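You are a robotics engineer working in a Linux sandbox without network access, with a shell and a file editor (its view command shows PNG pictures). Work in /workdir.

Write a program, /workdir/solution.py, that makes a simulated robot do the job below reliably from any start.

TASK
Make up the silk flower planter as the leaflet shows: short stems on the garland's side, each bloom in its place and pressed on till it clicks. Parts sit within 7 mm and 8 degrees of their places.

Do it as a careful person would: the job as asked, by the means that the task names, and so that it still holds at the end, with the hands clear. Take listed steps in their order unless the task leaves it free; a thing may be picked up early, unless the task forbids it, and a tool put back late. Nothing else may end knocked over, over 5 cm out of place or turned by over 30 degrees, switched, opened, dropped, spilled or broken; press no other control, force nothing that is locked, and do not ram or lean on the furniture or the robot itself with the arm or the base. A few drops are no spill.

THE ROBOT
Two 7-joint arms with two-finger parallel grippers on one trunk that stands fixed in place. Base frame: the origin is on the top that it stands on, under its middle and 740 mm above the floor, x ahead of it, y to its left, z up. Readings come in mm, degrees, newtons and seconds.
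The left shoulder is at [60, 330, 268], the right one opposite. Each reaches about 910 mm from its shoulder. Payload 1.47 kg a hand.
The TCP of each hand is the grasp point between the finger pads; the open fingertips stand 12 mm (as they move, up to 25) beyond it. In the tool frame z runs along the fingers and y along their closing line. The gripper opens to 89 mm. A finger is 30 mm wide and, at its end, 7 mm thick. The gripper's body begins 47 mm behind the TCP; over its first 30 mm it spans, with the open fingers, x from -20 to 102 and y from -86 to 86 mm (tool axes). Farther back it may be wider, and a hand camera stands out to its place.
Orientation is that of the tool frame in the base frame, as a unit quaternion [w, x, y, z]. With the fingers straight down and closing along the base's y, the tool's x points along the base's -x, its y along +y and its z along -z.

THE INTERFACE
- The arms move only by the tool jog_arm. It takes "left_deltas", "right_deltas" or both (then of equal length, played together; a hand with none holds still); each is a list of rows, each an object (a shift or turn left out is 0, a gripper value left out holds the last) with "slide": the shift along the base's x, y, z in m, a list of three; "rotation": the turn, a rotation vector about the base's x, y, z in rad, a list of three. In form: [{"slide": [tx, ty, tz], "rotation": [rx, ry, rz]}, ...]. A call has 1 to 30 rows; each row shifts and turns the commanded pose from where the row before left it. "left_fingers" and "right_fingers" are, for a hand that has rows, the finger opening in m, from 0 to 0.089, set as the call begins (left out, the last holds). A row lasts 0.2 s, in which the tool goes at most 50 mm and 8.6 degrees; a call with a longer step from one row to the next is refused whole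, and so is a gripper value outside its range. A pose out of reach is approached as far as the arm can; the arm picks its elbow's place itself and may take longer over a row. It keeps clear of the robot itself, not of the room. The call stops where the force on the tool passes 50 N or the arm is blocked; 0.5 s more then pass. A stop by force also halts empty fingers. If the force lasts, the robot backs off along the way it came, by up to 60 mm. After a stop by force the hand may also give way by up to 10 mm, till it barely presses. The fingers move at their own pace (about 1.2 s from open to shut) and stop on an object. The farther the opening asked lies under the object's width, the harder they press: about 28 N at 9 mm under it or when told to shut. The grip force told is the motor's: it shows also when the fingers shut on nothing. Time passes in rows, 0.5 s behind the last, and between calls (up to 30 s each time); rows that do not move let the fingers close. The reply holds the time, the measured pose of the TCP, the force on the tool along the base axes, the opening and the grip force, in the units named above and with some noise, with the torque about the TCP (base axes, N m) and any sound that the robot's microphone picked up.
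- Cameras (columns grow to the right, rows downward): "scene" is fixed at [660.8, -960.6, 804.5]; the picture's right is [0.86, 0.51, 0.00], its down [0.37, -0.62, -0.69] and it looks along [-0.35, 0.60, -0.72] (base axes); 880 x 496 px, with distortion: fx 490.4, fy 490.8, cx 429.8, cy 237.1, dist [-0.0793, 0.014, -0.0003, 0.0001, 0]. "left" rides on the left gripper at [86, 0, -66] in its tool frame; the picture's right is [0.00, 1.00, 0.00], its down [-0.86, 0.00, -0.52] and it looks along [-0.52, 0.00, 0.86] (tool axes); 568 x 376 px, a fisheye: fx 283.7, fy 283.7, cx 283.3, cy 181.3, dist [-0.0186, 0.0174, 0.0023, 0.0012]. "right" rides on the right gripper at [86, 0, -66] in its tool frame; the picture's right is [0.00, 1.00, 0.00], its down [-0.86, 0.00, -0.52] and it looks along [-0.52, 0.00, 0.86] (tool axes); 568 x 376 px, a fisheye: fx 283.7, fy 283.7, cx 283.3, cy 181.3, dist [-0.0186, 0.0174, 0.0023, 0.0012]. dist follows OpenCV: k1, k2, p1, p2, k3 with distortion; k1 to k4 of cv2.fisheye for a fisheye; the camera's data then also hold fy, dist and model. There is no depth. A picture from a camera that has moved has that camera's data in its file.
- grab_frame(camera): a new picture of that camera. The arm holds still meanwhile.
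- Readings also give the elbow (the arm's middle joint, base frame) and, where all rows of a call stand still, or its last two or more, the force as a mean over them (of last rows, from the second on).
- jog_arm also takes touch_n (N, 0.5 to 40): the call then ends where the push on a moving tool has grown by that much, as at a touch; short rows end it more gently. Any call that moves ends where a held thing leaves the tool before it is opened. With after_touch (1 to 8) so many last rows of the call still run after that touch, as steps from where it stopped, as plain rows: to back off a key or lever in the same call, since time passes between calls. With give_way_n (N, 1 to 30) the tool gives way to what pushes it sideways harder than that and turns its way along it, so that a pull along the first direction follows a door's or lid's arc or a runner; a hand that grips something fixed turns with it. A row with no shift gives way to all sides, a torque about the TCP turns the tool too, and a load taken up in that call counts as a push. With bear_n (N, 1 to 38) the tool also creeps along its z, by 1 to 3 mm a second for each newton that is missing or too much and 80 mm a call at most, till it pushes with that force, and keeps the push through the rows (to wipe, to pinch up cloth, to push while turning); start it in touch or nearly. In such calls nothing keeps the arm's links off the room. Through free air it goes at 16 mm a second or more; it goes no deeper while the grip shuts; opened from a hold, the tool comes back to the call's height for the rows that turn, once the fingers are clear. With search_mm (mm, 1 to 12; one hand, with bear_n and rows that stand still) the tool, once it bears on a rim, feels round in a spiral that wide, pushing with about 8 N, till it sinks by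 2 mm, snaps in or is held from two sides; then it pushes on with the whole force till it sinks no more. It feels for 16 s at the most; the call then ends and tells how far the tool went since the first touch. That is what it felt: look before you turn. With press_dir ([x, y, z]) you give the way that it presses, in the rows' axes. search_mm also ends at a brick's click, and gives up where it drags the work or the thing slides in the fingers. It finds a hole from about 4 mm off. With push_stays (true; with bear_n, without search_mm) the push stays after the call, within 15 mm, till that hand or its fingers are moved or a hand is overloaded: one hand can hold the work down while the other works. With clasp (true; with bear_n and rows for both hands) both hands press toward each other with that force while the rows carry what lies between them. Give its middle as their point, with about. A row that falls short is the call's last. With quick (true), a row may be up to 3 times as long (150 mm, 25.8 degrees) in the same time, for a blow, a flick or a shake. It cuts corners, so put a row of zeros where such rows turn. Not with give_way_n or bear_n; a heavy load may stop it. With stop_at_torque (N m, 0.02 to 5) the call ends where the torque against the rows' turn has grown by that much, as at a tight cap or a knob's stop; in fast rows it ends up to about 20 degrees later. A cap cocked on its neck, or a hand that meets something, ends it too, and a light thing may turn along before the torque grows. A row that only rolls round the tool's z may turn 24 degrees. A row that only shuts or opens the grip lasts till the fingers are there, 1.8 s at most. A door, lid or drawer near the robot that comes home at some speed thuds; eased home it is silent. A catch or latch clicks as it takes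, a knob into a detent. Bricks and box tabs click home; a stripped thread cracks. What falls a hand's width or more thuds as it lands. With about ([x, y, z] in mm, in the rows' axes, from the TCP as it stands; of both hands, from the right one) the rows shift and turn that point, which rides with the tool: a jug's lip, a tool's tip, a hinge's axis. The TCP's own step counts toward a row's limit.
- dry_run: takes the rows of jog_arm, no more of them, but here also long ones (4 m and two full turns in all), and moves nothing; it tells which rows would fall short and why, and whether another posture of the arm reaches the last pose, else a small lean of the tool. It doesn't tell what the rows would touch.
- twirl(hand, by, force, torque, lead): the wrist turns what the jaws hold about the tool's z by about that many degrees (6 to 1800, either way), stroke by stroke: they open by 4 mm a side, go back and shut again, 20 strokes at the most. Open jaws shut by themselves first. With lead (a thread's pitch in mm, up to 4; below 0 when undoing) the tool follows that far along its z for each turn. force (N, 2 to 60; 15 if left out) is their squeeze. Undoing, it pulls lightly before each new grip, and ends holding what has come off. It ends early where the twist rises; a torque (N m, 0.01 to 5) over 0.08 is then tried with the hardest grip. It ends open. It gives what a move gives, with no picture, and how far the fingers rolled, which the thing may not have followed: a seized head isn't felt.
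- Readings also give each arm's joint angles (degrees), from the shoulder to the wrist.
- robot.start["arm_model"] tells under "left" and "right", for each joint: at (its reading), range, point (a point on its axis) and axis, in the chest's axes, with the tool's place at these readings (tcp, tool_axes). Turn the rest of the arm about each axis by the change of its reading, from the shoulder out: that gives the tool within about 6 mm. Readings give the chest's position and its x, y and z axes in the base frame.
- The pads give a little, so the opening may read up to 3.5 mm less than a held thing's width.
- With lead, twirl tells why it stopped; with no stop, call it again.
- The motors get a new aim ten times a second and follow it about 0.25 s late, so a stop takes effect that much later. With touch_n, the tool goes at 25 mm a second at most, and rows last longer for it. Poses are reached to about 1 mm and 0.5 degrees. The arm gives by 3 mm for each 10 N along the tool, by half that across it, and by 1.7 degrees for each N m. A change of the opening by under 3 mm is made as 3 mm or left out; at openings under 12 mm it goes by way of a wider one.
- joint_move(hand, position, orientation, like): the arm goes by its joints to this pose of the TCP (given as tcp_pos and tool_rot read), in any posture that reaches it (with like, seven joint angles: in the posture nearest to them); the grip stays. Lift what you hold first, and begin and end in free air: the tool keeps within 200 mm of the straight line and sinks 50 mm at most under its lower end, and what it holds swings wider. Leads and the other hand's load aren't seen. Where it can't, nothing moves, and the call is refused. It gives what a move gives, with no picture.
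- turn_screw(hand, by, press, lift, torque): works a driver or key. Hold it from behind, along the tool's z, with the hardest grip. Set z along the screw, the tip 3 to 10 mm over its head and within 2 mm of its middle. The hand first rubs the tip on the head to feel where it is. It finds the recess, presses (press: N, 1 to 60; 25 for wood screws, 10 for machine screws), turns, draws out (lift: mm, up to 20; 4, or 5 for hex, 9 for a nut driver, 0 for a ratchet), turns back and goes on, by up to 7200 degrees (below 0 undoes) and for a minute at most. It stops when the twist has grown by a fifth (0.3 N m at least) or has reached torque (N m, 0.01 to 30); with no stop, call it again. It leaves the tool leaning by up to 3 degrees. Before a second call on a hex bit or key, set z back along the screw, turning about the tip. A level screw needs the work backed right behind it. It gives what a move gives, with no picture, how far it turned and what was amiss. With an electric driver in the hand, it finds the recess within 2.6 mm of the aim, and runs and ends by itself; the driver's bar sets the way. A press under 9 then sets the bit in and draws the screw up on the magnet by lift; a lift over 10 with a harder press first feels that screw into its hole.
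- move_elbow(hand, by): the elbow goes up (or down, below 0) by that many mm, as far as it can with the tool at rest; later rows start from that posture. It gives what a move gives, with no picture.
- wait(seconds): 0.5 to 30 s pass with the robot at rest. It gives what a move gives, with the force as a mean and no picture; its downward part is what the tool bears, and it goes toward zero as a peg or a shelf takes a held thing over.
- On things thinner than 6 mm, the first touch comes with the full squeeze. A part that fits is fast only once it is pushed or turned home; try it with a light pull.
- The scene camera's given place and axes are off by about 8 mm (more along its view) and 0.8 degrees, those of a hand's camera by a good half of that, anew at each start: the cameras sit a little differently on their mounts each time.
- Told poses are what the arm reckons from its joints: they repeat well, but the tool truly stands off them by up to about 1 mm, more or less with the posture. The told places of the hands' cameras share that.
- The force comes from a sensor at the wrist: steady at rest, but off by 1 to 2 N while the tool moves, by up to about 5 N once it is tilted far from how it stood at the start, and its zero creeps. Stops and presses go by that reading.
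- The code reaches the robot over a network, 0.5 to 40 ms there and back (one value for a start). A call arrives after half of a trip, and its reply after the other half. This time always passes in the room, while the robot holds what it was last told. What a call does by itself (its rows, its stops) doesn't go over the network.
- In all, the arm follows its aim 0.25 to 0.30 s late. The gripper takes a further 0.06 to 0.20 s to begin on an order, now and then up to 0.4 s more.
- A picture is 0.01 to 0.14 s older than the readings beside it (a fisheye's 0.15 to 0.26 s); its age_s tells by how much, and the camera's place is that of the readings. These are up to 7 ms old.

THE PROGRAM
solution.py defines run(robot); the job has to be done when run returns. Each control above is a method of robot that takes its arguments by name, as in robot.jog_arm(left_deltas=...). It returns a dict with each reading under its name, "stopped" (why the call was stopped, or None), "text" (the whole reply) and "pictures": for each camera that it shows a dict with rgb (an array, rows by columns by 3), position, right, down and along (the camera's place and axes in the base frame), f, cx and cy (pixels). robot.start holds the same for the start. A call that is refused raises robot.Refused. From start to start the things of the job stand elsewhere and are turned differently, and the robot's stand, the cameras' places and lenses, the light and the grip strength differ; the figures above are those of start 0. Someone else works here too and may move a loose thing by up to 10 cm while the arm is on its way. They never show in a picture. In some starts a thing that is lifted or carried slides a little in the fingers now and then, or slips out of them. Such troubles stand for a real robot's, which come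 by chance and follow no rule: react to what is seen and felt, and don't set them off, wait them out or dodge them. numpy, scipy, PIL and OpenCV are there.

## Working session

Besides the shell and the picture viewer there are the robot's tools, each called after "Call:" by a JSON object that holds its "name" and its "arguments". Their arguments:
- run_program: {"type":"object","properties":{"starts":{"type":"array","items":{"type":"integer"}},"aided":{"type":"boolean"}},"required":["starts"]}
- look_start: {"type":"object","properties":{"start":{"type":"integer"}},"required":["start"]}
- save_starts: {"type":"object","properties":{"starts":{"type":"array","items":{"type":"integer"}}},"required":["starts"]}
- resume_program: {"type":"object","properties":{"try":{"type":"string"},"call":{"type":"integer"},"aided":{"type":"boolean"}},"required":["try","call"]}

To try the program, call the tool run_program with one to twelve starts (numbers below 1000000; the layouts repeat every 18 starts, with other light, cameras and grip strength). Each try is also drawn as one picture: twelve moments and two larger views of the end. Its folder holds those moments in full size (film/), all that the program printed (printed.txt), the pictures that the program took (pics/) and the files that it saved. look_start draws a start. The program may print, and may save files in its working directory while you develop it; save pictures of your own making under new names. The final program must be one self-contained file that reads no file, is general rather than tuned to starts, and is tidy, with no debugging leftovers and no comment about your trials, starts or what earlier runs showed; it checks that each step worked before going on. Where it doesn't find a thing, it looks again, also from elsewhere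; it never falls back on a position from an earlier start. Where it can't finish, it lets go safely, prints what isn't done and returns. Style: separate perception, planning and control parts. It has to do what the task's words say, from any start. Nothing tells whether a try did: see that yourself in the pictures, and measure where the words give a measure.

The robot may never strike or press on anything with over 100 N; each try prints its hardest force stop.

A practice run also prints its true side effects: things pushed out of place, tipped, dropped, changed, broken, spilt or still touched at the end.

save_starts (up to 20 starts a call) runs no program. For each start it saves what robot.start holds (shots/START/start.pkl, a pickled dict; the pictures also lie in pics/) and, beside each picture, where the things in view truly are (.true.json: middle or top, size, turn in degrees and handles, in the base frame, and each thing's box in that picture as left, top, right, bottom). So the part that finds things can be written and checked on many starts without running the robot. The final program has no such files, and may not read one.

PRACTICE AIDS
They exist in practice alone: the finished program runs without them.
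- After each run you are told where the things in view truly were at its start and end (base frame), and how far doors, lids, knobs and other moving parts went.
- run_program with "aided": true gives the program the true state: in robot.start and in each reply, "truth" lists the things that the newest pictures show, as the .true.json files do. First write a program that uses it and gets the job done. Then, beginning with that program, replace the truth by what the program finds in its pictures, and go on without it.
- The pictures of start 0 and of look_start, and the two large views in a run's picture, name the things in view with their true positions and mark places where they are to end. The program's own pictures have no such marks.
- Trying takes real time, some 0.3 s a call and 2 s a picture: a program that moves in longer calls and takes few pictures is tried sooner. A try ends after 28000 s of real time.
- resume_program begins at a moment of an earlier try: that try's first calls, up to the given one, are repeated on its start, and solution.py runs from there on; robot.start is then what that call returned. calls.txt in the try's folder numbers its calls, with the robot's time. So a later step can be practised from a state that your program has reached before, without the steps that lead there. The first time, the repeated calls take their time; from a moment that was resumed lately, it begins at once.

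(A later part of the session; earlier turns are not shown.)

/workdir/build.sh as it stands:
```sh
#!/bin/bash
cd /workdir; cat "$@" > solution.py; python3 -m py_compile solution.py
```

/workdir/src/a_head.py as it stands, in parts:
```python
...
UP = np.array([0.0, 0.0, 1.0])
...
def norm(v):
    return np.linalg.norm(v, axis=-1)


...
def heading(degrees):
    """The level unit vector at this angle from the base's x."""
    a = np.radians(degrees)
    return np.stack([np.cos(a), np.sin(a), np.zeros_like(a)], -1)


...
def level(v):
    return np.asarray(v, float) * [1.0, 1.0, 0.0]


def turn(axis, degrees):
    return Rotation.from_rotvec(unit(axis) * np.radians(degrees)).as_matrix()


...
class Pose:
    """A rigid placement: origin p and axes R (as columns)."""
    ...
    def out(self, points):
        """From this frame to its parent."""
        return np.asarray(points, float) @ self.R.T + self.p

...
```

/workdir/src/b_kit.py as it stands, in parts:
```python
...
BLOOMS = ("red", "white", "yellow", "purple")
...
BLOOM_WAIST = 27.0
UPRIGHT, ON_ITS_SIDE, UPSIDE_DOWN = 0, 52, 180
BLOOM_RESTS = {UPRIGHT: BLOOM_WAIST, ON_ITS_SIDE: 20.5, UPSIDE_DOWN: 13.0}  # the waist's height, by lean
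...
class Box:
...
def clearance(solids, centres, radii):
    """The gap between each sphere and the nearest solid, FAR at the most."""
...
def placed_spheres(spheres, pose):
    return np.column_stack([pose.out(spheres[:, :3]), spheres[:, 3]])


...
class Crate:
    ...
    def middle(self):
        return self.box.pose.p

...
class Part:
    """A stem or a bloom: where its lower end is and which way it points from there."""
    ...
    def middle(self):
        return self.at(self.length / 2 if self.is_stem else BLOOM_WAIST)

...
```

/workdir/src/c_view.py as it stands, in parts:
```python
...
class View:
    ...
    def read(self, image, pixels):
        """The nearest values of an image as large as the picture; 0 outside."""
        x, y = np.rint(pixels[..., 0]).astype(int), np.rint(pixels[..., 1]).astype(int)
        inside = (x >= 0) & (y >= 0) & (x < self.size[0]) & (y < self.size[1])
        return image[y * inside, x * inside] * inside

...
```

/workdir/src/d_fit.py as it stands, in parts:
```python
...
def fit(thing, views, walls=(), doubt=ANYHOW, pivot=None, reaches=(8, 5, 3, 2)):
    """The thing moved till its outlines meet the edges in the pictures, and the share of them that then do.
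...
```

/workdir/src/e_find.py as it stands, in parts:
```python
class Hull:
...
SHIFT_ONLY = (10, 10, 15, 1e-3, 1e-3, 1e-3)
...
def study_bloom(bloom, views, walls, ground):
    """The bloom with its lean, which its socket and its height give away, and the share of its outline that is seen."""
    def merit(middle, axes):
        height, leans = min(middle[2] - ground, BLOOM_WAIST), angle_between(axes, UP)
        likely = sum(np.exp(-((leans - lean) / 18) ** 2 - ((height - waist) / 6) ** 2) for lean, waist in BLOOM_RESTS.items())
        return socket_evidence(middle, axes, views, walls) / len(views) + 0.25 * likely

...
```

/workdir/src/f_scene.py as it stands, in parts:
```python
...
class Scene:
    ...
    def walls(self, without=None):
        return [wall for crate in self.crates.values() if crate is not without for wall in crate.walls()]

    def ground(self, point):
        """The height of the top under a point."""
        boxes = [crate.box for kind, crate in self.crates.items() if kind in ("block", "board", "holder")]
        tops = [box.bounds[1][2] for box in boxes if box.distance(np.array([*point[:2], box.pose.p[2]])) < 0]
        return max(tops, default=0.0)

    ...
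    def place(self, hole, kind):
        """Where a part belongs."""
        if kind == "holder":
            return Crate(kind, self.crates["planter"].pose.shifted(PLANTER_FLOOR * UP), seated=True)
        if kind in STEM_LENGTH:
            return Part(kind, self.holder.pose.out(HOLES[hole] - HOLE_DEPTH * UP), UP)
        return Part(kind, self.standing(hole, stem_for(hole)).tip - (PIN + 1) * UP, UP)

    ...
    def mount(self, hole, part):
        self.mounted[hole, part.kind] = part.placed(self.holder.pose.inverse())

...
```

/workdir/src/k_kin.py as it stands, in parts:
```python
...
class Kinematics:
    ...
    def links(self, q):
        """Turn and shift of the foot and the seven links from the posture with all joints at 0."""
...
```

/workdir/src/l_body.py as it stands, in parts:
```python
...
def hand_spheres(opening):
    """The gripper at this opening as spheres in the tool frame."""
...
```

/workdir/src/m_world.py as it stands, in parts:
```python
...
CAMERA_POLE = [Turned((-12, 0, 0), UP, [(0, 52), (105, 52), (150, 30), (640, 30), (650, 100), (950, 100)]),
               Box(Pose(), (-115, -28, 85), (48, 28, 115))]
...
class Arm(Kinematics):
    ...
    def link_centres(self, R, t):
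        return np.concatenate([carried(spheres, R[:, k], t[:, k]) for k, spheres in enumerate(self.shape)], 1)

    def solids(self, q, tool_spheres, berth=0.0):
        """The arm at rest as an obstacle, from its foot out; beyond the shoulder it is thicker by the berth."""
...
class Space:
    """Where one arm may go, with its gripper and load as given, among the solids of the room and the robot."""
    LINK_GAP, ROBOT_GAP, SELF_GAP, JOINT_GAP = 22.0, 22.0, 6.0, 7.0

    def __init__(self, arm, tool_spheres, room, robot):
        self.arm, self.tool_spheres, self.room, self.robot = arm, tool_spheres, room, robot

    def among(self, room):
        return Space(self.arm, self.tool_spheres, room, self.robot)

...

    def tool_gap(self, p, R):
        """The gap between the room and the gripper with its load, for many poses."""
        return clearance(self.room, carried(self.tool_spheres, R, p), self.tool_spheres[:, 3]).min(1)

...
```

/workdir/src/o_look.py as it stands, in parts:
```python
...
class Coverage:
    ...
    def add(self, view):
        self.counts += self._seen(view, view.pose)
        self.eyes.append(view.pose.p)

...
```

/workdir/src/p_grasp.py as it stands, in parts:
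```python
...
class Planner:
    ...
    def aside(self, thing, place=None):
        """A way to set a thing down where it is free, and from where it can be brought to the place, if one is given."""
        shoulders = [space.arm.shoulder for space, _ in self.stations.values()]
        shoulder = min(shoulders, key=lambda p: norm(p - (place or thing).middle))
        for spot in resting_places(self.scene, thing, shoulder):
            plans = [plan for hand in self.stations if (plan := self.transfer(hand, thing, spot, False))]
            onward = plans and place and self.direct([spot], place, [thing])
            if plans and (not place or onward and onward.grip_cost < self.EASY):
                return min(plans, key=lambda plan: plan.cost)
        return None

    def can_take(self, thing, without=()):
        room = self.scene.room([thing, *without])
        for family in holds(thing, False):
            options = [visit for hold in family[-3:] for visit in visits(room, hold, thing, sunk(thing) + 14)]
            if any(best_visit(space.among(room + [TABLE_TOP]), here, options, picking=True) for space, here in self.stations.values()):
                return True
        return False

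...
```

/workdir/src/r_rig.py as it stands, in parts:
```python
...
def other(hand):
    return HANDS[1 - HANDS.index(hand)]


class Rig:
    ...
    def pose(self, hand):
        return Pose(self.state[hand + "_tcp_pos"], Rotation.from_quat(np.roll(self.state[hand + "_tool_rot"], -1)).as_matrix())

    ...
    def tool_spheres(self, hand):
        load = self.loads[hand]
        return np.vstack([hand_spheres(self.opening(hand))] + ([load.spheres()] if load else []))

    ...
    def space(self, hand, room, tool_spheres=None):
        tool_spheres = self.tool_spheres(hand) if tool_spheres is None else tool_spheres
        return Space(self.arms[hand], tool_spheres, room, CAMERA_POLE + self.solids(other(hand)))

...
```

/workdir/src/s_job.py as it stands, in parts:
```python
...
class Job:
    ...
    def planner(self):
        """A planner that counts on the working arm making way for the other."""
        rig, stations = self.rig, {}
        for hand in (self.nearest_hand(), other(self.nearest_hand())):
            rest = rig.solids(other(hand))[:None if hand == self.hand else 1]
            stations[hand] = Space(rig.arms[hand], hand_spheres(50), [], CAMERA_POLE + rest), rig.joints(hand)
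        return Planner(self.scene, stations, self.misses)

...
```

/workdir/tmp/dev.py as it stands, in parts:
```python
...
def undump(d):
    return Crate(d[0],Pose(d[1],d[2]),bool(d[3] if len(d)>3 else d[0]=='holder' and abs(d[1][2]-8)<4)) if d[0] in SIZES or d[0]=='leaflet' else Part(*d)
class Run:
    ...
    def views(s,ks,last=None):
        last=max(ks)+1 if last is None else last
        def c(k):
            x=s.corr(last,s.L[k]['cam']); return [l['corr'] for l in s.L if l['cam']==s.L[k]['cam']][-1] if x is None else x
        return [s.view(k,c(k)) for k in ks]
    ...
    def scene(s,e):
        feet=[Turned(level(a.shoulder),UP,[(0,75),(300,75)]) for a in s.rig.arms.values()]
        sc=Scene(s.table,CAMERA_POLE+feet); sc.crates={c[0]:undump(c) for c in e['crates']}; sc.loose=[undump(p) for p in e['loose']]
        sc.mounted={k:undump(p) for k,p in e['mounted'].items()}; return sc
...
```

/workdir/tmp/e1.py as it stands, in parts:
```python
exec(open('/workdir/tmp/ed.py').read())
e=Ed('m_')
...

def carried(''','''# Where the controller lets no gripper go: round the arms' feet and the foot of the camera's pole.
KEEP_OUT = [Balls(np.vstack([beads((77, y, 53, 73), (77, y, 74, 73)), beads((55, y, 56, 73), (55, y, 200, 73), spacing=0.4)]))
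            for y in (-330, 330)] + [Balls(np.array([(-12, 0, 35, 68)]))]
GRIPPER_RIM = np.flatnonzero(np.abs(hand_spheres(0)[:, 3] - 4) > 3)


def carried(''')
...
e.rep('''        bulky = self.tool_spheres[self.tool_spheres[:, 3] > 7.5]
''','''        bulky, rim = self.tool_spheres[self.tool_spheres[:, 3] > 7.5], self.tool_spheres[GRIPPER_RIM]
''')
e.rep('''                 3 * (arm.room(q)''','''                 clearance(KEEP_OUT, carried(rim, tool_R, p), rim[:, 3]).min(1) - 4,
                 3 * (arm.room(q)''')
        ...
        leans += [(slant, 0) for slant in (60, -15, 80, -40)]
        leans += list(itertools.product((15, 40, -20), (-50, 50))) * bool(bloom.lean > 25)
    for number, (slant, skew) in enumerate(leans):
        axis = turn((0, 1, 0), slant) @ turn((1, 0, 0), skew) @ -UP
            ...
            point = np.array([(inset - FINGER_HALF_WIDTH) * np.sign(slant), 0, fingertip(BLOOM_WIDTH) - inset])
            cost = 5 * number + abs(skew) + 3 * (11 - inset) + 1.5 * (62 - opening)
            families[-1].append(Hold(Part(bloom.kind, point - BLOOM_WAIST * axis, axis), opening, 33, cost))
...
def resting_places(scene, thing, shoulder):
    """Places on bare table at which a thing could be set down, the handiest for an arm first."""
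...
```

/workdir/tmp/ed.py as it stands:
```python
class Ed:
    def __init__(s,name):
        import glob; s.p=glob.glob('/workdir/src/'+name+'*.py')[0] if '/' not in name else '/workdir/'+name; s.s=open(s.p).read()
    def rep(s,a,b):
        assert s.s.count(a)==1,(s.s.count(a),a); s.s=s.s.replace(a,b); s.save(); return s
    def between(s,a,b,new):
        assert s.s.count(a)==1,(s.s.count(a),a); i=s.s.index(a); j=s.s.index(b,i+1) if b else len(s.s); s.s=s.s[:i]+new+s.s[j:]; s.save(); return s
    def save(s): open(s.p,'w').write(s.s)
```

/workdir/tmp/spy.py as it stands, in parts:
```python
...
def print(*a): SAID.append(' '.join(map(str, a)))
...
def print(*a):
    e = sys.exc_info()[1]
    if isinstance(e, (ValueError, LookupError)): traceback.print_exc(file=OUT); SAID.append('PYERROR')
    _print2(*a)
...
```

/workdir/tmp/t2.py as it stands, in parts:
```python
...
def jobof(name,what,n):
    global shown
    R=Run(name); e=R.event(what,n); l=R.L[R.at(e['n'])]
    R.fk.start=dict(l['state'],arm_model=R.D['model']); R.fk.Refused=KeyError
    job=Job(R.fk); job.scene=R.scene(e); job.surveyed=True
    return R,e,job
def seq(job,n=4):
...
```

View /workdir/runs/030_start43/film.png

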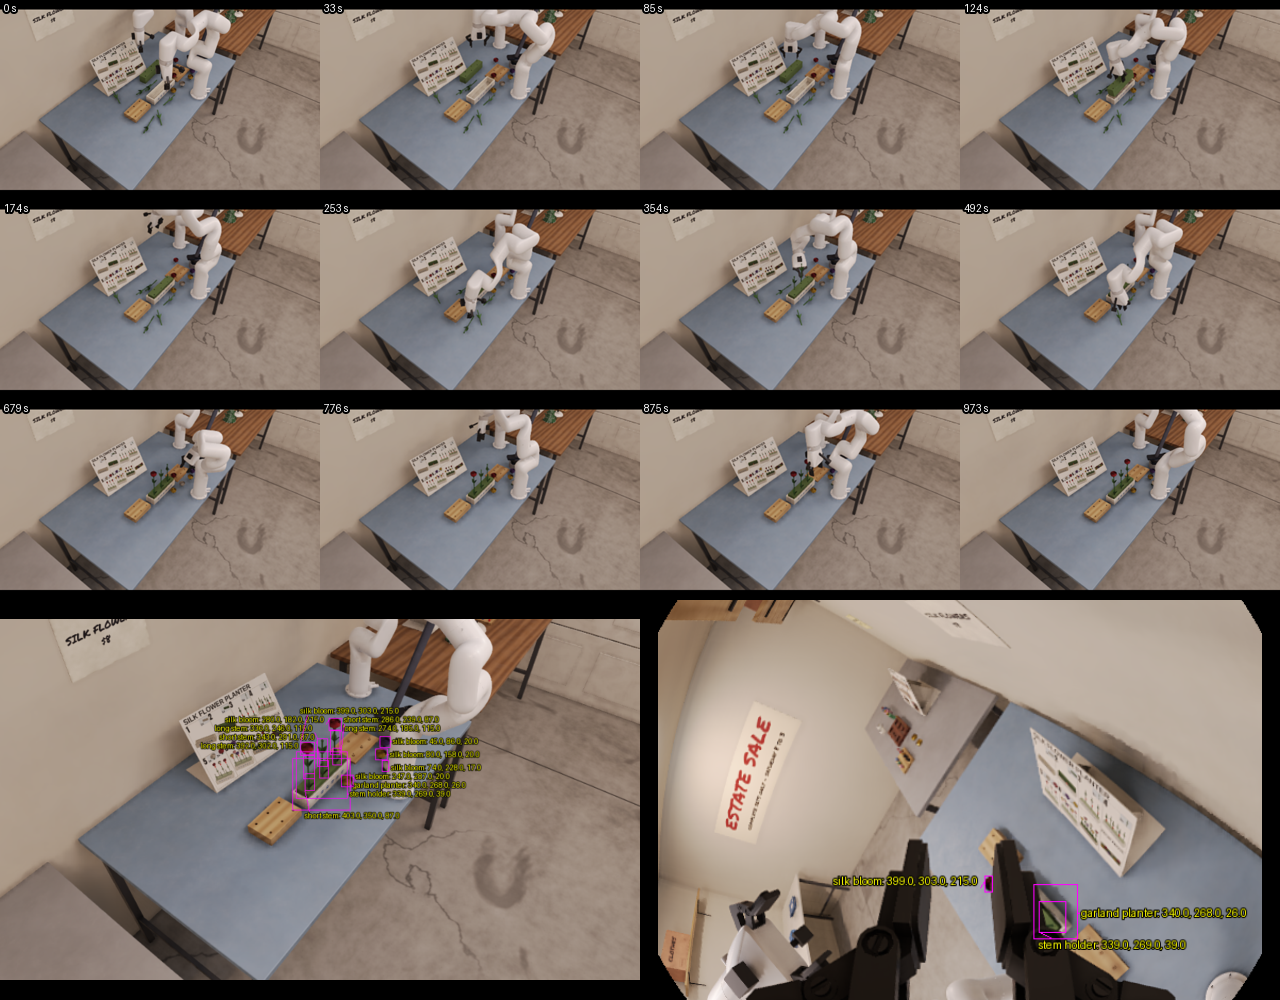

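```bash
cd /workdir && cat > tmp/t3.py <<'EOF'
exec(open('/workdir/tmp/dev.py').read())
R=Run(sys.argv[1]); a,b=int(sys.argv[2]),int(sys.argv[3])
seen=set()
for m in R.D['moves']:
    if not a<=m['n']<=b: continue
    key=(tuple(np.round(m['like'])),m['ok'])
    if key in seen: continue
    seen.add(key)
    h=m['hand']; arm=R.rig.arms[h]; o=R.rig.arms[other(h)]; q=np.array(m['like']); qo=np.array(m['q'][other(h)])
    tool=placed_spheres(hand_spheres(min(m['width'],89)),arm.pose(q)); L=arm.link_centres(*arm.links(q))[0]
    S=o.solids(qo,hand_spheres(88),0)
    g=lambda solids,c,r: clearance(solids,c,r).min()
    print(m['n'],'ok ' if m['ok'] else 'REF',q.round(),arm.pose(q).p.round(),'tool-other',[round(g([s],tool[:,:3],tool[:,3])) for s in S],'tool-pole %.0f'%g(CAMERA_POLE,tool[:,:3],tool[:,3]),
      'links-pole',[round(g(CAMERA_POLE,L[arm.link_of==k],arm.link_radii[arm.link_of==k])) for k in range(2,7)],'links-other',round(g(S,L,arm.link_radii)))
EOF
python3 tmp/t3.py 030_start43 120 160 | cut -c1-200
```

```text
120 ok  [ 45. -45.   0.  96.   0.  54. 138.] [273. 118. 803.] tool-other [45, 45, 45, 45] tool-pole 45 links-pole [45, 45, 45, 45, 45] links-other 45
121 ok  [ 43. -49.  -3.  75.  24.  63.  -5.] [ 124. -212.  931.] tool-other [45, 45, 45, 45] tool-pole 45 links-pole [45, 45, 45, 45, 45] links-other 45
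122 ok  [ 56. -53.  -7.  69.  48.  43.  52.] [  23. -354. 1045.] tool-other [45, 45, 45, 45] tool-pole 45 links-pole [45, 45, 45, 45, 45] links-other 45
123 ok  [ 86. -36.  16.  76.  35.  31.  46.] [-126. -115.  991.] tool-other [45, 45, 45, 45] tool-pole 38 links-pole [45, 45, 45, 45, 45] links-other 45
124 ok  [116. -20.  38.  83.  21.  19.  41.] [-439. -216.  851.] tool-other [45, 45, 45, 45] tool-pole 45 links-pole [45, 45, 45, 45, 45] links-other 45
125 ok  [115.  -7.  24. 106. -15.  42.  -8.] [-365.   72.  442.] tool-other [45, 45, 45, 45] tool-pole 45 links-pole [45, 45, 45, 38, 45] links-other 45
126 REF [115.   7.   9. 130. -53.  64. -56.] [-47. 100. 152.] tool-other [45, 45, 45, 45] tool-pole 16 links-pole [45, 45, 45, 24, 45] links-other 45
126 REF [115.  -0.  16. 118. -34.  53. -32.] [-217.  115.  262.] tool-other [45, 45, 45, 45] tool-pole 45 links-pole [45, 45, 45, 45, 45] links-other 45
126 ok  [115.  -3.  20. 112. -24.  47. -20.] [-297.  102.  345.] tool-other [45, 45, 45, 45] tool-pole 45 links-pole [45, 45, 45, 43, 45] links-other 45
127 REF [115.  -2.  18. 115. -29.  50. -26.] [-258.  111.  301.] tool-other [45, 45, 45, 45] tool-pole 45 links-pole [45, 45, 45, 45, 45] links-other 45
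129 REF [ 72.  -7.  54. 122. -31.  57. -51.] [-145.  109.  257.] tool-other [45, 45, 45, 45] tool-pole 45 links-pole [45, 45, 45, 43, 45] links-other 45
129 REF [ 56.  -9.  71. 121. -25.  53. -47.] [-182.  112.  267.] tool-other [45, 45, 45, 45] tool-pole 45 links-pole [45, 45, 45, 45, 45] links-other 45
129 REF [ 48. -11.  79. 120. -21.  50. -45.] [-200.  114.  266.] tool-other [45, 45, 45, 45] tool-pole 45 links-pole [45, 45, 45, 45, 45] links-other 45
129 ok  [ 44. -12.  83. 119. -20.  49. -44.] [-209.  115.  265.] tool-other [45, 45, 45, 45] tool-pole 45 links-pole [45, 45, 45, 45, 45] links-other 45
131 REF [ 52. -10.  75. 120. -23.  52. -46.] [-191.  113.  267.] tool-other [45, 45, 45, 45] tool-pole 45 links-pole [45, 45, 45, 45, 45] links-other 45
133 REF [ 64.  -8.  62. 121. -28.  55. -49.] [-164.  111.  264.] tool-other [45, 45, 45, 45] tool-pole 45 links-pole [45, 45, 45, 45, 45] links-other 45
133 REF [ 60.  -9.  66. 121. -26.  54. -48.] [-173.  111.  266.] tool-other [45, 45, 45, 45] tool-pole 45 links-pole [45, 45, 45, 45, 45] links-other 45
134 REF [ 79. -14.  44. 122. -27.  63. -66.] [-115.   94.  304.] tool-other [45, 45, 45, 45] tool-pole 45 links-pole [45, 45, 45, 41, 45] links-other 45
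134 REF [ 61. -18.  61. 122. -17.  57. -64.] [-148.   99.  297.] tool-other [45, 45, 45, 45] tool-pole 45 links-pole [45, 45, 45, 45, 45] links-other 45
134 REF [ 52. -21.  69. 122. -12.  53. -63.] [-162.  105.  284.] tool-other [45, 45, 45, 45] tool-pole 45 links-pole [45, 45, 45, 45, 45] links-other 45
134 ok  [ 48. -22.  74. 122. -10.  52. -62.] [-168.  108.  276.] tool-other [45, 45, 45, 45] tool-pole 45 links-pole [45, 45, 45, 45, 45] links-other 45
136 REF [ 57. -19.  65. 122. -15.  55. -63.] [-155.  102.  291.] tool-other [45, 45, 45, 45] tool-pole 45 links-pole [45, 45, 45, 45, 45] links-other 45
138 REF [ 82. -17.  39. 122. -24.  66. -73.] [-99.  84. 321.] tool-other [45, 45, 45, 45] tool-pole 45 links-pole [45, 45, 45, 34, 45] links-other 45
138 REF [ 65. -23.  54. 122. -13.  60. -74.] [-127.   86.  322.] tool-other [45, 45, 45, 45] tool-pole 45 links-pole [45, 45, 45, 45, 45] links-other 45
138 REF [ 57. -26.  62. 122.  -8.  58. -74.] [-139.   91.  313.] tool-other [45, 45, 45, 45] tool-pole 45 links-pole [45, 45, 45, 45, 45] links-other 45
138 REF [ 53. -28.  65. 122.  -5.  56. -75.] [-144.   95.  306.] tool-other [45, 45, 45, 45] tool-pole 45 links-pole [45, 45, 45, 45, 45] links-other 45
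140 REF [ 61. -25.  58. 122. -10.  59. -74.] [-133.   88.  319.] tool-other [45, 45, 45, 45] tool-pole 45 links-pole [45, 45, 45, 45, 45] links-other 45
142 REF [ 74. -20.  47. 122. -19.  63. -74.] [-113.   84.  325.] tool-other [45, 45, 45, 45] tool-pole 45 links-pole [45, 45, 45, 41, 45] links-other 45
142 REF [ 69. -22.  50. 122. -16.  62. -74.] [-120.   85.  324.] tool-other [45, 45, 45, 45] tool-pole 45 links-pole [45, 45, 45, 45, 45] links-other 45
144 ok  [ 62. -55.  40.  92.  26. 114. -65.] [-217. -176.  507.] tool-other [45, 45, 45, 45] tool-pole 45 links-pole [45, 45, 45, 45, 45] links-other 45
145 ok  [  78.  -42.   15.   97.    6.  121. -103.] [ -11. -153.  526.] tool-other [45, 45, 45, 45] tool-pole 5 links-pole [45, 45, 45, 45, 19] links-other 45
146 ok  [  83.  -36.  -12.  102.   -6.  132. -150.] [ 152. -200.  479.] tool-other [45, 45, 45, 45] tool-pole 45 links-pole [45, 45, 45, 45, 45] links-other 45
147 ok  [  96.  -20.  -33.  128.    7.  120. -157.] [ 113. -168.  305.] tool-other [45, 45, 45, 45] tool-pole 45 links-pole [45, 45, 45, 45, 45] links-other 45
148 ok  [ 117.  -23.  -51.  133.  -18.   85. -159.] [225. -78. 205.] tool-other [45, 45, 45, 45] tool-pole 45 links-pole [45, 45, 45, 45, 45] links-other 45
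149 ok  [ 141.  -26.  -71.  138.  -44.   49. -160.] [252.  59. 164.] tool-other [45, 45, 45, 45] tool-pole 45 links-pole [45, 45, 45, 45, 45] links-other 45
150 ok  [ 164.  -30.  -92.  143.  -69.   13. -161.] [127. 153. 153.] tool-other [45, 45, 45, 45] tool-pole 45 links-pole [45, 45, 45, 45, 45] links-other 45
153 ok  [ 137.  -23.  -66.  138.  -36.   27. -109.] [212. 143. 224.] tool-other [45, 45, 45, 45] tool-pole 45 links-pole [45, 45, 45, 45, 45] links-other 45
154 ok  [110. -16. -40. 134.  -3.  40. -59.] [209. 119. 243.] tool-other [45, 45, 45, 45] tool-pole 45 links-pole [45, 45, 45, 45, 45] links-other 45
155 ok  [ 82.  -7. -14. 128.  25.  52.   7.] [168. 124. 232.] tool-other [45, 45, 45, 45] tool-pole 45 links-pole [45, 45, 45, 45, 45] links-other 45
156 ok  [ 57.   1.  10. 123.  52.  64.  74.] [110. 160. 243.] tool-other [45, 45, 45, 45] tool-pole 45 links-pole [45, 45, 45, 45, 45] links-other 45
157 ok  [ 58.  14.  11. 127.  60.  51.  59.] [110. 160. 113.] tool-other [45, 45, 45, 45] tool-pole 45 links-pole [45, 45, 45, 45, 45] links-other 45
160 ok  [ 82.  12.  -2. 127.  60.  28.  72.] [122. 209. 126.] tool-other [45, 45, 45, 45] tool-pole 45 links-pole [45, 45, 45, 45, 45] links-other 45
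```

```bash
cd /workdir && sed -n 120,286p src/b_kit.py; cat src/n_route.py
```

```text
        count = int(np.ceil(norm(b[:3] - a[:3]) / (spacing * (a[3] + b[3]) / 2)))
        strung.append(np.linspace(a, b, count + 1)[1:])
    return np.vstack(strung)


def placed_spheres(spheres, pose):
    return np.column_stack([pose.out(spheres[:, :3]), spheres[:, 3]])


@dataclass(eq=False)
class Crate:
    """The planter, the holder (seated once it is in the planter), a wooden rack, or the leaflet
    (its frame is under its front edge, y to its back)."""
    kind: str
    pose: Pose
    seated: bool = False

    @property
    def middle(self):
        return self.box.pose.p

    @property
    def lean(self):
        return angle_between(self.pose.R[:, 2], UP)

    @property
    def overturned(self):
        return self.lean > 50

    @property
    def box(self):
        if self.kind == "leaflet":
            return Box.standing(self.pose * Pose(R=turn((1, 0, 0), -LEAFLET_LEAN)), (LEAFLET[0], 2, LEAFLET[1]))
        return Box.standing(self.pose, SIZES[self.kind])

    def walls(self):
        """What can't be seen through."""
        if self.kind != "planter":
            return [self.box]
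        x, y, z = np.array(SIZES["planter"]) * [0.5, 0.5, 1]
        return [Box(self.pose, low, high) for low, high in (
            ((-x, -y, 0), (x, PLANTER_WALL - y, z)), ((-x, y - PLANTER_WALL, 0), (x, y, z)),
            ((-x, -y, 0), (PLANTER_WALL - x, y, z)), ((x - PLANTER_WALL, -y, 0), (x, y, z)),
            ((-x, -y, 0), (x, y, PLANTER_FLOOR)))]

    def solids(self):
        """What can't be moved through: that takes in the board's pegs and the leaflet's stand."""
        if self.kind == "board":
            return [self.box] + [Turned(self.pose.out((x, y, 0)), UP, [(0, 6), (17, 6), (17.1, 2), (25, 2)])
                                 for x in (-62, 0, 62) for y in (-32, 32)]
        if self.kind == "leaflet":
            return [Box(self.box.pose, -self.box.half - 4, self.box.half + [4, 150, 4])]
        return self.walls()

    def pieces(self):
        """Convex pieces to look for, each with its colours and how exactly it is known."""
        if self.seated:
            x, y, z = np.array(SIZES["holder"]) * [0.5, 0.5, 1]
            return [(Box(self.pose, (-x, -y, SIZES["planter"][2] - PLANTER_FLOOR), (x, y, z)), OLIVE, 0.8)]
        return [(self.box, COLOURS[self.kind], 0.4)]

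    def probes(self):
        """Points that show its colour from all sides."""
        return self.box.pose.out(0.85 * self.box.half * grid((-1, -0.5, 0, 0.5, 1), (-1, 0, 1), (0, 1)).reshape(-1, 3))

    def spheres(self):
        length, width, height = SIZES[self.kind]
        end, side = length / 2 - 12, width / 2 - 12
        rows = [beads((-end, y, z, 16), (end, y, z, 16), spacing=1.4) for y in (-side, side) for z in (13, height - 13)]
        return placed_spheres(np.vstack(rows), self.pose)

    def placed(self, pose):
        return replace(self, pose=pose * self.pose)

    def rolled(self, degrees):
        """Turned about its long axis."""
        return self.placed(Pose().turned(turn(self.pose.R[:, 0], degrees), self.middle))

    def frames(self):
        """Its frame, and the others in which it looks the same."""
        return [self.pose * upright((0, 0, 0), yaw) for yaw in (0, 180)]

    def motion_to(self, other):
        return min(other.frames(), key=lambda frame: frame.gap(self.pose)[1]) * self.pose.inverse()


@dataclass(eq=False)
class Part:
    """A stem or a bloom: where its lower end is and which way it points from there."""
    kind: str
    foot: np.ndarray
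    axis: np.ndarray

    @property
    def is_stem(self):
        return self.kind in STEM_LENGTH

    @property
    def length(self):
        return STEM_LENGTH.get(self.kind, BLOOM_HEIGHT)

    @property
    def tip(self):
        return self.at(self.length)

    @property
    def middle(self):
        return self.at(self.length / 2 if self.is_stem else BLOOM_WAIST)

    @property
    def lean(self):
        return angle_between(self.axis, UP)

    @property
    def overturned(self):
        return not self.is_stem and self.lean > 110

    def at(self, along):
        return self.foot + np.multiply.outer(along, self.axis)

    def _turned(self, outline):
        return Turned(self.foot, self.axis, outline)

    def leaves(self):
        return Foliage(self.foot, self.axis, [(self.length - 70, 3), (self.length - 42, 22), (self.length - 39, 22)])

    def solids(self):
        if not self.is_stem:
            return [self._turned(SOCKET + PETALS)]
        end = self.length
        return [self._turned([(0, 4), (STEM_FOOT, 4), (STEM_FOOT + 1, 3), (end - 15, 3), (end - 12, 5), (end - PIN, 5),
                              (end - PIN + 0.1, 2), (end, 2)]), self.leaves()]

    def pieces(self):
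        """Convex pieces to look for, each with its colours and how exactly it is known."""
        if not self.is_stem:
            return [(self._turned(PETALS), COLOURS[self.kind], 1.2), (self._turned(SOCKET), GREEN | OLIVE, 0.4)]
        end = self.length
        outlines = [[(0, 1.5), (2, 3), (5, 4), (STEM_FOOT, 4)], [(STEM_FOOT, 3), (end - 68, 3)],
                    [(end - 45, 3), (end - 14, 3)], [(end - 14, 3), (end - 11, 5), (end - PIN, 5)],
                    [(end - PIN, 2), (end - 2, 2), (end, 0.8)]]
        return [(self._turned(outline), GREEN, 0.25) for outline in outlines]

    def probes(self):
        """Points that show its colour from all sides."""
        if self.is_stem:
            return self.at(np.linspace(8, self.length - 12, 14))
        return self.middle + 7 * grid(*[(-1, 1)] * 3).reshape(-1, 3)

    def spheres(self):
        if self.is_stem:
            return np.vstack([beads((*self.at(4.0), 4), (*self.at(self.length - 4), 4), spacing=2),
                              [(*self.at(self.length - 48), 20)]])
        return np.array([(*self.at(5.5), 5.5), (*self.at(BLOOM_WAIST), 22)])

    def placed(self, pose):
        return Part(self.kind, pose.out(self.foot), pose.R @ self.axis)

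    def frames(self):
        """Frames at its foot, with z along it, all round. The first has a level x."""
        first = Pose(self.foot, axes_from(self.axis, np.cross(UP, self.axis) + [0, 1e-6, 0]))
        return [first * upright((0, 0, 0), roll) for roll in np.arange(0, 360, 7.5)]

    def motion_to(self, other):
        return Pose(other.foot, turn_between(self.axis, other.axis)) * Pose(-self.foot)


JOINT_WEIGHT = np.array([1.0, 1.0, 0.8, 0.8, 0.55, 0.55, 0.3])
TRAVEL_GAP = 22.0


def effort(a, b):
    return norm((a - b) * JOINT_WEIGHT)


def strain(q):
    """How far postures are from an easy one: elbow up, joints well inside their ranges and out of line."""
    q = np.atleast_2d(q)
    return (0.5 * np.abs(q[:, 2]) + 0.25 * np.abs(q[:, 4]) + np.maximum(np.abs(q[:, 1]) - 65, 0)
            + 1.5 * np.maximum(np.abs(q[:, [0, 2, 4, 6]]) - 145, 0).sum(1)
            + 2.0 * np.maximum(55 - q[:, 3], 0) + 1.5 * np.maximum(np.abs(q[:, 5] - 90) - 60, 0))


def seed_postures(arm, p, count):
    """Rough postures from which to solve for each of the places p; count for each."""
    p = np.repeat(p, count, 0)
    way = np.degrees(np.arctan2(*(p - arm.shoulder)[:, [1, 0]].T)) * arm.axes[0][2]
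    seeds = RANDOM.normal([0, 0, 0, 110, 0, 70, 0], [30, 25, 35, 20, 60, 45, 100], (len(p), 7))
    seeds[:, 0] += way
    return np.clip(seeds, arm.low + 10, arm.high - 10)


def postures(space, poses, count=10, near=None):
    """Free postures for the poses, as (index of the pose, joints, slack)."""
    p, R = np.array([pose.p for pose in poses]), np.array([pose.R for pose in poses])
    seeds = seed_postures(space.arm, p, count)
    if near is not None:
        seeds[::count] = near
    index = np.repeat(np.arange(len(poses)), count)
    q, solved = space.arm.solve(p[index], R[index], seeds, steps=24, centring=0.25)
    index, q = index[solved], q[solved]
    slack = space.arm_slack(q) if len(q) else np.zeros(0)
    return index[slack > 0], q[slack > 0], slack[slack > 0]


def follow(space, q, poses):
    """The postures that straight moves through the poses lead to from q, or None where they are not free."""
    here, path = space.arm.pose(q), [q]
    for pose in poses:
        distance, angle = here.gap(pose)
        for share in np.linspace(0, 1, int(max(distance / 30, angle / 10)) + 2)[1:]:
            step = here.toward(pose, share)
            q, solved = space.arm.solve(step.p, step.R, path[-1][None], steps=8)
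            if not solved[0] or np.abs(q[0] - path[-1]).max() > 28:
                return None
            path.append(q[0])
        here = pose
    path = np.array(path)
    return path if space.arm_slack(path).min() > min(-4, space.arm_slack(path[:1])[0] - 2) else None


def route(space, start, goal):
    """Postures to pass, each in a straight line of the joints, from start to goal; None if none is found."""
    ends = np.array([start, goal])
    lack = np.maximum(1.0 - space.slack(ends, TRAVEL_GAP), 0)
    if lack[1] > TRAVEL_GAP + 6:
        return None

    def free(a, b):
        """The share of the way from a to b that is free. Near the ends, the gaps may be as small as there."""
        q = np.linspace(a, b, int(effort(a, b) / 1.2) + 2)
        pardon = np.max([lack[k] * np.clip(1.15 - effort(q, ends[k]) / 25, 0, 1) for k in (0, 1)], 0)
        for first in range(0, len(q), 24):
            hits = np.flatnonzero(space.slack(q[first:first + 24], TRAVEL_GAP) + pardon[first:first + 24] < 0)
            if len(hits):
                return max(first + hits[0] - 2, 0) / (len(q) - 1)
        return 1.0

    if free(start, goal) == 1:
        return [goal]
    trees = [[(start, None)], [(goal, None)]]
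    for tree in trees:
        pose = space.arm.pose(tree[0][0])
        for rise in (60, 130, 220):
            q, solved = space.arm.solve(pose.p + rise * UP, pose.R, tree[-1][0][None])
            if solved[0] and free(tree[-1][0], q[0]) == 1:
                tree.append((q[0], tree[-1]))

    def grow(tree, target):
        parent = min(tree, key=lambda node: effort(node[0], target))
        share = free(parent[0], target)
        if share == 1 or share * effort(parent[0], target) > 4:
            tree.append((parent[0] + share * (target - parent[0]), parent))
            return tree[-1], share == 1
        return None, False

    def trail(node):
        return [] if node is None else trail(node[1]) + [node[0]]

    for attempt in range(400):
        side = attempt % 2
        if attempt < 2:
            node = trees[side][-1]
        else:
            blend = start + RANDOM.random() * (goal - start)
            spread = min(20 + attempt / 3, 70) / JOINT_WEIGHT ** 0.7
            node, _ = grow(trees[side], np.clip(RANDOM.normal(blend, spread), space.arm.low, space.arm.high))
        if node is None:
            continue
        other, joined = grow(trees[1 - side], node[0])
        if joined:
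            a, b = (node, other) if side == 0 else (other, node)
            return shortened(trail(a) + trail(b)[::-1][1:], free)[1:]
    return None


def shortened(path, free):
    for _ in range(2):
        kept = [path[0]]
        at = 0
        while at < len(path) - 1:
            at = next((k for k in range(len(path) - 1, at + 1, -1) if free(path[at], path[k]) == 1), at + 1)
            kept.append(path[at])
        for k in range(1, len(kept) - 1):
            for share in (0.6, 0.3):
                nearer = kept[k] + share * ((kept[k - 1] + kept[k + 1]) / 2 - kept[k])
                if free(kept[k - 1], nearer) == 1 and free(nearer, kept[k + 1]) == 1:
                    kept[k] = nearer
                    break
        path = kept
    return path
```

```bash
cd /workdir && cat > tmp/e2.py <<'EOF'
exec(open('/workdir/tmp/ed.py').read())
E=Ed('m_')
E.rep('''# Where the controller lets no gripper go: round the arms' feet and the foot of the camera's pole.
''','''# No arm reaches round the back of the pole.
DIVIDE = Box(Pose(), (-1000, -1, 0), (-12, 1, 1300))
# Where the controller lets no gripper go: round the arms' feet and the foot of the camera's pole.
''')
E.between('''    """Where one arm may go, with''','''    def tool_gap(self''','''    """Where one arm may go, with its gripper and load as given, among the solids of the room and of the other arm."""
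    LINK_GAP, ROBOT_GAP, SELF_GAP, JOINT_GAP = 22.0, 22.0, 6.0, 7.0

    def __init__(self, arm, tool_spheres, room, other_arm):
        self.arm, self.tool_spheres, self.room, self.other_arm = arm, tool_spheres, room, other_arm
        self.robot = [*CAMERA_POLE, DIVIDE, *other_arm]

    def among(self, room):
        return Space(self.arm, self.tool_spheres, room, self.other_arm)

    def opened(self, opening):
        return Space(self.arm, hand_spheres(opening), self.room, self.other_arm)

''')
E.rep('''        bulky, rim = self.tool_spheres[self.tool_spheres[:, 3] > 7.5], self.tool_spheres[GRIPPER_RIM]
        tool = carried(bulky, tool_R, p)
''','''        coarse = self.tool_spheres[(self.tool_spheres[:, 3] > 7.5) | (np.arange(len(self.tool_spheres)) % 4 == 0)]
        tool, rim = carried(coarse, tool_R, p), self.tool_spheres[GRIPPER_RIM]
''')
E.s=E.s.replace('bulky','coarse'); E.save()
Ed('r_').rep("CAMERA_POLE + self.solids(other(hand))","self.solids(other(hand))")
Ed('s_').rep("[], CAMERA_POLE + rest)","[], rest)")
E=Ed('p_')
E.rep('''        leans += list(itertools.product((15, 40, -20), (-50, 50))) * bool(bloom.lean > 25)
''','''        askew = [*itertools.product((50, 75, 25, -35), (-25, 25)), *itertools.product((15, 40, -20, 65), (-48, 48)),
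                 *itertools.product((25, 0.1, -25), (-60, 60))]
        leans += askew * bool(bloom.lean > 25)
''')
E.rep('''cost = 5 * number + abs(skew)''','''cost = 5 * min(number, 9) + abs(skew)''')
E.rep('''        shoulder = min(shoulders, key=lambda p: norm(p - (place or thing).middle))
        for spot in resting_places(self.scene, thing, shoulder):''','''        shoulder = min(shoulders, key=lambda p: norm(p - (place or thing).middle))
        for spot in resting_places(self.scene, thing, shoulder) if self.can_take(thing) else []:''')
EOF
python3 tmp/e2.py; cat > tmp/t4.py <<'EOF'
exec(open("/workdir/tmp/t2.py").read().split("\nif __name")[0])
for n in (41,80,119,169):
    R,e,job=jobof('030_start43','plan',n); print([(t.kind,t.middle.round(),t.axis) for t in job.scene.loose if t.kind=='white'])
    job.scene.loose=[p for p in job.scene.loose if p.kind!='red']; job.scene.mount(5,job.scene.place(5,'red')); seq(job)
EOF
python3 tmp/t4.py
```

```text
[('white', array([ 67., 230.,  17.]), array([-0.97,  0.16,  0.17]))]
  FAIL no way is found to bring the white bloom to its place 2s
[('white', array([ 67., 230.,  17.]), array([-0.97,  0.16,  0.17]))]
  FAIL no way is found to bring the white bloom to its place 2s
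[('white', array([ 67., 228.,  20.]), array([-0.82, -0.01,  0.58]))]
   left white [ 67.2  228.49  20.42] lean 55 -> [300.78 -80.27  20.5 ] lean 52 False 93+20+5 18s
   left white [300.78 -80.27  20.5 ] lean 52 -> [334.36 245.92 220.76] lean 0 True 0+25+7 1s
[('white', array([ 67., 228.,  20.]), array([-0.82, -0.01,  0.58]))]
   left white [ 67.2  228.49  20.42] lean 55 -> [300.78 -80.27  20.5 ] lean 52 False 93+20+5 18s
   left white [300.78 -80.27  20.5 ] lean 52 -> [334.36 245.92 220.76] lean 0 True 0+26+7 2s
```

```bash
cd /workdir && sed -n 1,158p src/e_find.py; grep -n "BLOOM_RESTS\|ON_ITS_SIDE =" src/b_kit.py
```

```text
class Hull:
    """The space over the table that no view shows to be empty, colour by colour, apart from what is known."""
    COARSE, FINE = 9.0, 3.0

    def __init__(self, views, table, crates, known):
        self.views, self.table = views, table
        self.walls = [wall for crate in crates for wall in crate.walls()]
        self.pale = [crate.box for crate in crates if crate.kind in ("planter", "leaflet")]
        self.solids = [solid for crate in crates for solid in crate.solids()] + known
        cells = table.points(self.COARSE, np.arange(self.COARSE / 2, 200, self.COARSE)).reshape(-1, 3)
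        self.cells = cells[table.holds(cells, 10)]
        self.classes = shown(views, self.cells, grow=4)

    def _kept(self, points, colours, grow):
        classes = shown(self.views, points, self.walls, grow)
        if colours == WHITE:
            for row, view in zip(classes, self.views):
                eye = view.pose.p
                ground = eye + (points - eye) * (eye[2] / np.maximum(eye[2] - points[:, 2:], 1))
                pale = [np.isfinite(box.crossed(eye, points)) for box in self.pale] + [~self.table.holds(ground, 25)]
                row[np.any(pale, 0) & (row & WHITE > 0)] = 0
        yes, no = votes(classes, colours)
        return points[(yes >= 2) & (yes >= 4 * no + 1)]

    def points(self, colours):
        yes, no = votes(self.classes, colours, TABLE)
        cells = self.cells[(yes >= 2) & (yes > 2 * no)]
        cells = self._kept(cells[clearance(self.solids, cells, 0.0) > -2], colours, 4)
        points = (cells[:, None] + self.FINE * grid(*[(-1, 0, 1)] * 3).reshape(-1, 3) @ self.table.frame.R.T).reshape(-1, 3)
        return self._kept(points[clearance(self.solids, points, 0.0) > 2.5], colours, 0)


def longest_line(points):
    """A point on, and the way of, the longest unbroken straight row of the points, and that row's points."""
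    a = points[RANDOM.integers(len(points), size=4000)]
    b = points[RANDOM.integers(len(points), size=4000)]
    pairs = np.flatnonzero((norm(a - b) > 30) & (norm(a - b) < 170))[:700]
    best = (0, None)
    for start, way in zip(a[pairs], unit(b - a)[pairs]):
        along = (points - start) @ way
        close = (norm(points - start - along[:, None] * way) < 3.5) & (np.abs(along) < 190)
        filled = np.bincount(((along[close] + 190) / 5).astype(int), minlength=77)
        gains = np.cumsum(np.where(filled > 0, 1 + 0.03 * np.minimum(filled, 6), -0.8))
        end = np.argmax(gains - np.minimum.accumulate(gains))
        begin = np.argmin(gains[:end + 1])
        if gains[end] - gains[begin] > best[0]:
            best = gains[end] - gains[begin], close & (along + 190 > 5 * begin + 5) & (along + 190 < 5 * end + 5)
    return points[best[1]] if best[0] > 11 else None


def stems_on_line(middle, line, views, walls, kinds):
    """The stems along a line whose length and leaves suit the pictures best, each with its worth."""
    options = []
    for way in (line, -line):
        spots = middle + np.arange(-230.0, 230.0)[:, None] * way
        yes, no = votes(shown(views, spots, walls, grow=1), GREEN)
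        green = np.cumsum(np.where(spots[:, 2] < -3, -3, (yes - 2 * no) / np.maximum(yes + 2 * no, 2)))
        ring = 9 * heading(np.arange(0, 360, 30.0)) @ axes_from(way, (0.36, 0.48, 0.8)).T
        yes, no = votes(shown(views, spots[:, None] + ring, walls), GREEN)
        leafy = np.cumsum(np.minimum((yes > no).mean(1), 0.4))
        for kind in kinds:
            length = STEM_LENGTH[kind]
            feet = np.arange(int(232 - length), 229)
            ends = feet + int(length)
            floating = np.minimum(spots[feet, 2], spots[ends, 2]) > 42
            worth = (green[ends] - green[feet]) / 124 + (leafy[ends - 42] - leafy[ends - 60]) / 40 - 0.2 * floating
            peaks = np.flatnonzero(worth == ndimage.maximum_filter1d(worth, 13))
            options += [(worth[k], Part(kind, spots[feet[k]], way)) for k in peaks]
    options.sort(key=lambda option: -option[0])
    return [option for option in options[:5] if option[0] > options[0][0] - 0.3]


def best_stem(middle, line, views, walls, kinds=tuple(STEM_LENGTH)):
    """The stem that fits best along a line, the share of its outline that is seen, and its worth.

    A fit that leaves the line gives a better line, along which the ends are sought again."""
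    for _ in range(3):
        options = [(*fit(stem, views, walls, reaches=(6, 4, 2)), worth)
                   for worth, stem in stems_on_line(middle, line, views, walls, kinds)]
        stem, share, worth = max(options, key=lambda option: 1.5 * option[1] + option[2])
        if share < 0.15 or norm(np.cross([stem.foot - middle, stem.tip - middle], line)).max() < 2:
            break
        middle, line = stem.middle, stem.axis
    return stem.placed(Pose(max(2.8 - stem.foot[2], 0) * UP)), share, worth


def stem_at(place, views, walls):
    """The stem in a hole, where it may also stand too high or upside down, and the share of its outline that is seen."""
    rivals = [place, Part(place.kind, place.tip, -UP)] + [place.placed(Pose(rise * UP)) for rise in (12, 22, 32)]
    return max((fit(stem, views, walls, (2, 2, 2, 1.2, 1.2, 1e-3), Pose(place.at(HOLE_DEPTH)), reaches=(6, 4, 2))
                for stem in rivals), key=lambda found: found[1])


def find_stems(hull):
    """The stems, the surest first."""
    points, found = hull.points(GREEN), []
    for _ in range(18):
        row = longest_line(points) if len(points) > 20 else None
        if row is None:
            break
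        line = np.linalg.svd(row - row.mean(0), full_matrices=False)[2][0]
        stem, share, worth = best_stem(row.mean(0), line, hull.views, hull.walls)
        taken = clearance([solid for _, seen in found for solid in seen.solids()], stem.probes(), 0.0)
        if share > 0.3 and share + worth > 1.0 and (taken < 3).mean() < 0.45:
            found.append((share, stem))
            points = points[clearance(stem.solids(), points, 0.0) > 4]
        points = points[cdist(points, row).min(1) > (2 if share > 0.3 else 6)]
    return [stem for _, stem in sorted(found, key=lambda pair: -pair[0])]


SHIFT_ONLY = (10, 10, 15, 1e-3, 1e-3, 1e-3)


def find_blooms(hull, kind):
    """The blooms of one colour."""
    points, blooms = hull.points(COLOURS[kind]), []
    for _ in range(4):
        if len(points) < 250:
            break
        tries = points[RANDOM.integers(len(points), size=200)]
        middle = tries[np.argmax((cdist(tries, points) < 20).sum(1))]
        for _ in range(4):
            middle = points[norm(points - middle) < 26].mean(0)
        bloom, share = fit(Part(kind, middle - BLOOM_WAIST * UP, UP), hull.views, hull.walls, SHIFT_ONLY)
        filled = (norm(points - bloom.middle) < 24).sum() > 350
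        if share > 0.4 and filled and all(norm(bloom.middle - seen.middle) > 30 for seen in blooms):
            blooms.append(bloom)
        points = points[norm(points - middle) > 30]
    return blooms


def socket_evidence(middle, axes, views, walls):
    """For each axis that a bloom with this middle may have, how well the views show its socket there."""
    sockets = middle - axes * (BLOOM_WAIST - 4.5)
    probes = sockets[:, None] + 2.5 * grid(*[(-1, 1)] * 3).reshape(-1, 3)
    evidence = np.zeros(len(axes))
    for view, classes in zip(views, shown(views, probes, walls)):
        sight = unit(probes - view.pose.p)
        beyond = np.maximum(((probes - middle) * sight).sum(-1, keepdims=True), 0)
        bare = norm(probes - beyond * sight - middle) > BLOOM_WIDTH / 2 - 3
        evidence += (np.where(classes & (GREEN | OLIVE) > 0, 1.0, -0.7 * (classes > 0)) * bare).mean(1)
    return evidence


def study_bloom(bloom, views, walls, ground):
    """The bloom with its lean, which its socket and its height give away, and the share of its outline that is seen."""
    def merit(middle, axes):
        height, leans = min(middle[2] - ground, BLOOM_WAIST), angle_between(axes, UP)
        likely = sum(np.exp(-((leans - lean) / 18) ** 2 - ((height - waist) / 6) ** 2) for lean, waist in BLOOM_RESTS.items())
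        return socket_evidence(middle, axes, views, walls) / len(views) + 0.25 * likely

    middle = fit(bloom, views, walls, SHIFT_ONLY)[0].middle
    slanted = np.array([turn(heading(yaw), lean) @ UP for lean in range(12, 170, 12) for yaw in range(0, 360, 12)])
    starts = (UP, SHIFT_ONLY), (-UP, SHIFT_ONLY), (slanted[np.argmax(merit(middle, slanted))], (5, 5, 5, 8, 8, 8))
    fits = [fit(Part(bloom.kind, middle - BLOOM_WAIST * axis, axis), views, walls, doubt, reaches=(5, 3, 2)) for axis, doubt in starts]
    scores = [share + 0.4 * merit(seen.middle, seen.axis[None])[0] for seen, share in fits]
    return fits[np.argmax(scores if 9 < fits[2][0].lean < 165 else scores[:2])]

18:BLOOM_RESTS = {UPRIGHT: BLOOM_WAIST, ON_ITS_SIDE: 20.5, UPSIDE_DOWN: 13.0}  # the waist's height, by lean
```

```bash
cd /workdir && cat > tmp/e2.py <<'EOF'
exec(open('/workdir/tmp/ed.py').read())
E=Ed('e_')
E.between('''    slanted = np.array([turn(heading(yaw), lean)''','''def study_holder''','''    starts = [(middle, UP, SHIFT_ONLY), (middle, -UP, SHIFT_ONLY)]
    lying = level(middle) + (ground + BLOOM_RESTS[ON_ITS_SIDE]) * UP
    for at, leans, doubt in ((middle, range(12, 170, 12), (5, 5, 5, 8, 8, 8)), (lying, [ON_ITS_SIDE], (5, 5, 0.5, 1, 1, 12))):
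        slanted = np.array([turn(heading(yaw), lean) @ UP for lean in leans for yaw in range(0, 360, 12)])
        starts.append((at, slanted[np.argmax(merit(at, slanted))], doubt))
    fits = [fit(Part(bloom.kind, at - BLOOM_WAIST * axis, axis), views, walls, doubt, reaches=(5, 3, 2)) for at, axis, doubt in starts]
    fits = fits[:2] + [(seen, share) for seen, share in fits[2:] if 9 < seen.lean < 165]
    return max(fits, key=lambda found: found[1] + 0.4 * merit(found[0].middle, found[0].axis[None])[0])


''')
EOF
python3 tmp/e2.py; cat > tmp/t5.py <<'EOF'
exec(open('/workdir/tmp/dev.py').read())
for name in ['030_start43']+['025_start%d'%s for s in range(36,48)]:
    R=Run(name); out=[]
    for e in R.E:
        if e['what']=='restudy' and e['thing'][0] in BLOOMS:
            sc=R.scene(e); t=undump(e['thing']); b,sh=study_bloom(t,R.views(e['views']),sc.walls(),sc.ground(t.middle)); out.append('%s:%.0f/%.0f'%(t.kind[0],b.lean,b.middle[2]-sc.ground(t.middle)))
        if e['what']=='stock' and name.endswith('43'):
            sc=R.scene(e)
            for t in sc.loose:
                if t.kind in BLOOMS and t.lean>5:
                    V=R.views(e['views']); b,sh=study_bloom(Part(t.kind,t.middle-28*UP,UP),V,sc.walls(),sc.ground(t.middle)); out.append('[was %.0f now %.0f %s %s]'%(t.lean,b.lean,b.middle.round(),b.axis.round(1)))
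    print(name,' '.join(out),flush=True)
EOF
python3 tmp/t5.py
```

```text
030_start43 [was 80 now 53 [ 68. 229.  21.] [-0.8 -0.   0.6]] r:0/27 [was 55 now 53 [ 68. 228.  21.] [-0.8 -0.   0.6]] w:52/20 w:57/19
025_start36 
025_start37 r:0/26 w:0/27 r:0/26 y:0/26 p:0/26 y:0/26
025_start38 r:0/25 w:0/25 r:0/26 y:0/26 p:0/25 y:0/25 y:0/28 y:63/21 y:62/22
025_start39 r:0/27 w:52/21 r:0/26 y:0/27 p:0/26 y:0/26
025_start40 
025_start41 r:49/20 r:51/20 w:0/26 r:0/26 y:0/25 p:0/26 y:0/27
025_start42 r:0/28 r:0/27 w:0/27 r:52/21 r:52/21 y:0/27 p:0/27 y:0/26
025_start43 r:0/27 w:0/26 [was 50 now 53 [ 68. 228.  21.] [-0.8 -0.   0.6]] [was 57 now 56 [ 68. 228.  21.] [-0.8 -0.   0.6]] [was 60 now 53 [ 68. 228.  21.] [-0.8 -0.   0.6]] [was 55 now 52 [ 68. 228.  21.] [-0.8 -0.   0.6]] [was 55 now 53 [ 68. 228.  21.] [-0.8 -0.   0.6]] [was 82 now 53 [ 68. 228.  21.] [-0.8 -0.   0.6]]
025_start44 r:0/27 w:56/20 w:55/20 r:0/26 y:0/27 p:0/27 y:0/26
025_start45 r:0/26 w:0/27 r:0/27 y:0/27 p:0/26 y:0/26
025_start46 r:0/28 w:0/28 r:0/27 r:180/13 r:50/23 r:48/23 y:0/28 p:0/28 y:0/26 y:0/26
025_start47 r:0/27 w:0/27 r:0/27 y:0/26 p:0/27 y:0/27
```

```bash
cd /workdir && python3 tmp/mkres.py 025_start43 470 4 && ./build.sh src/*.py tmp/spy.py tmp/res.py
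```

```text
(no output)
```

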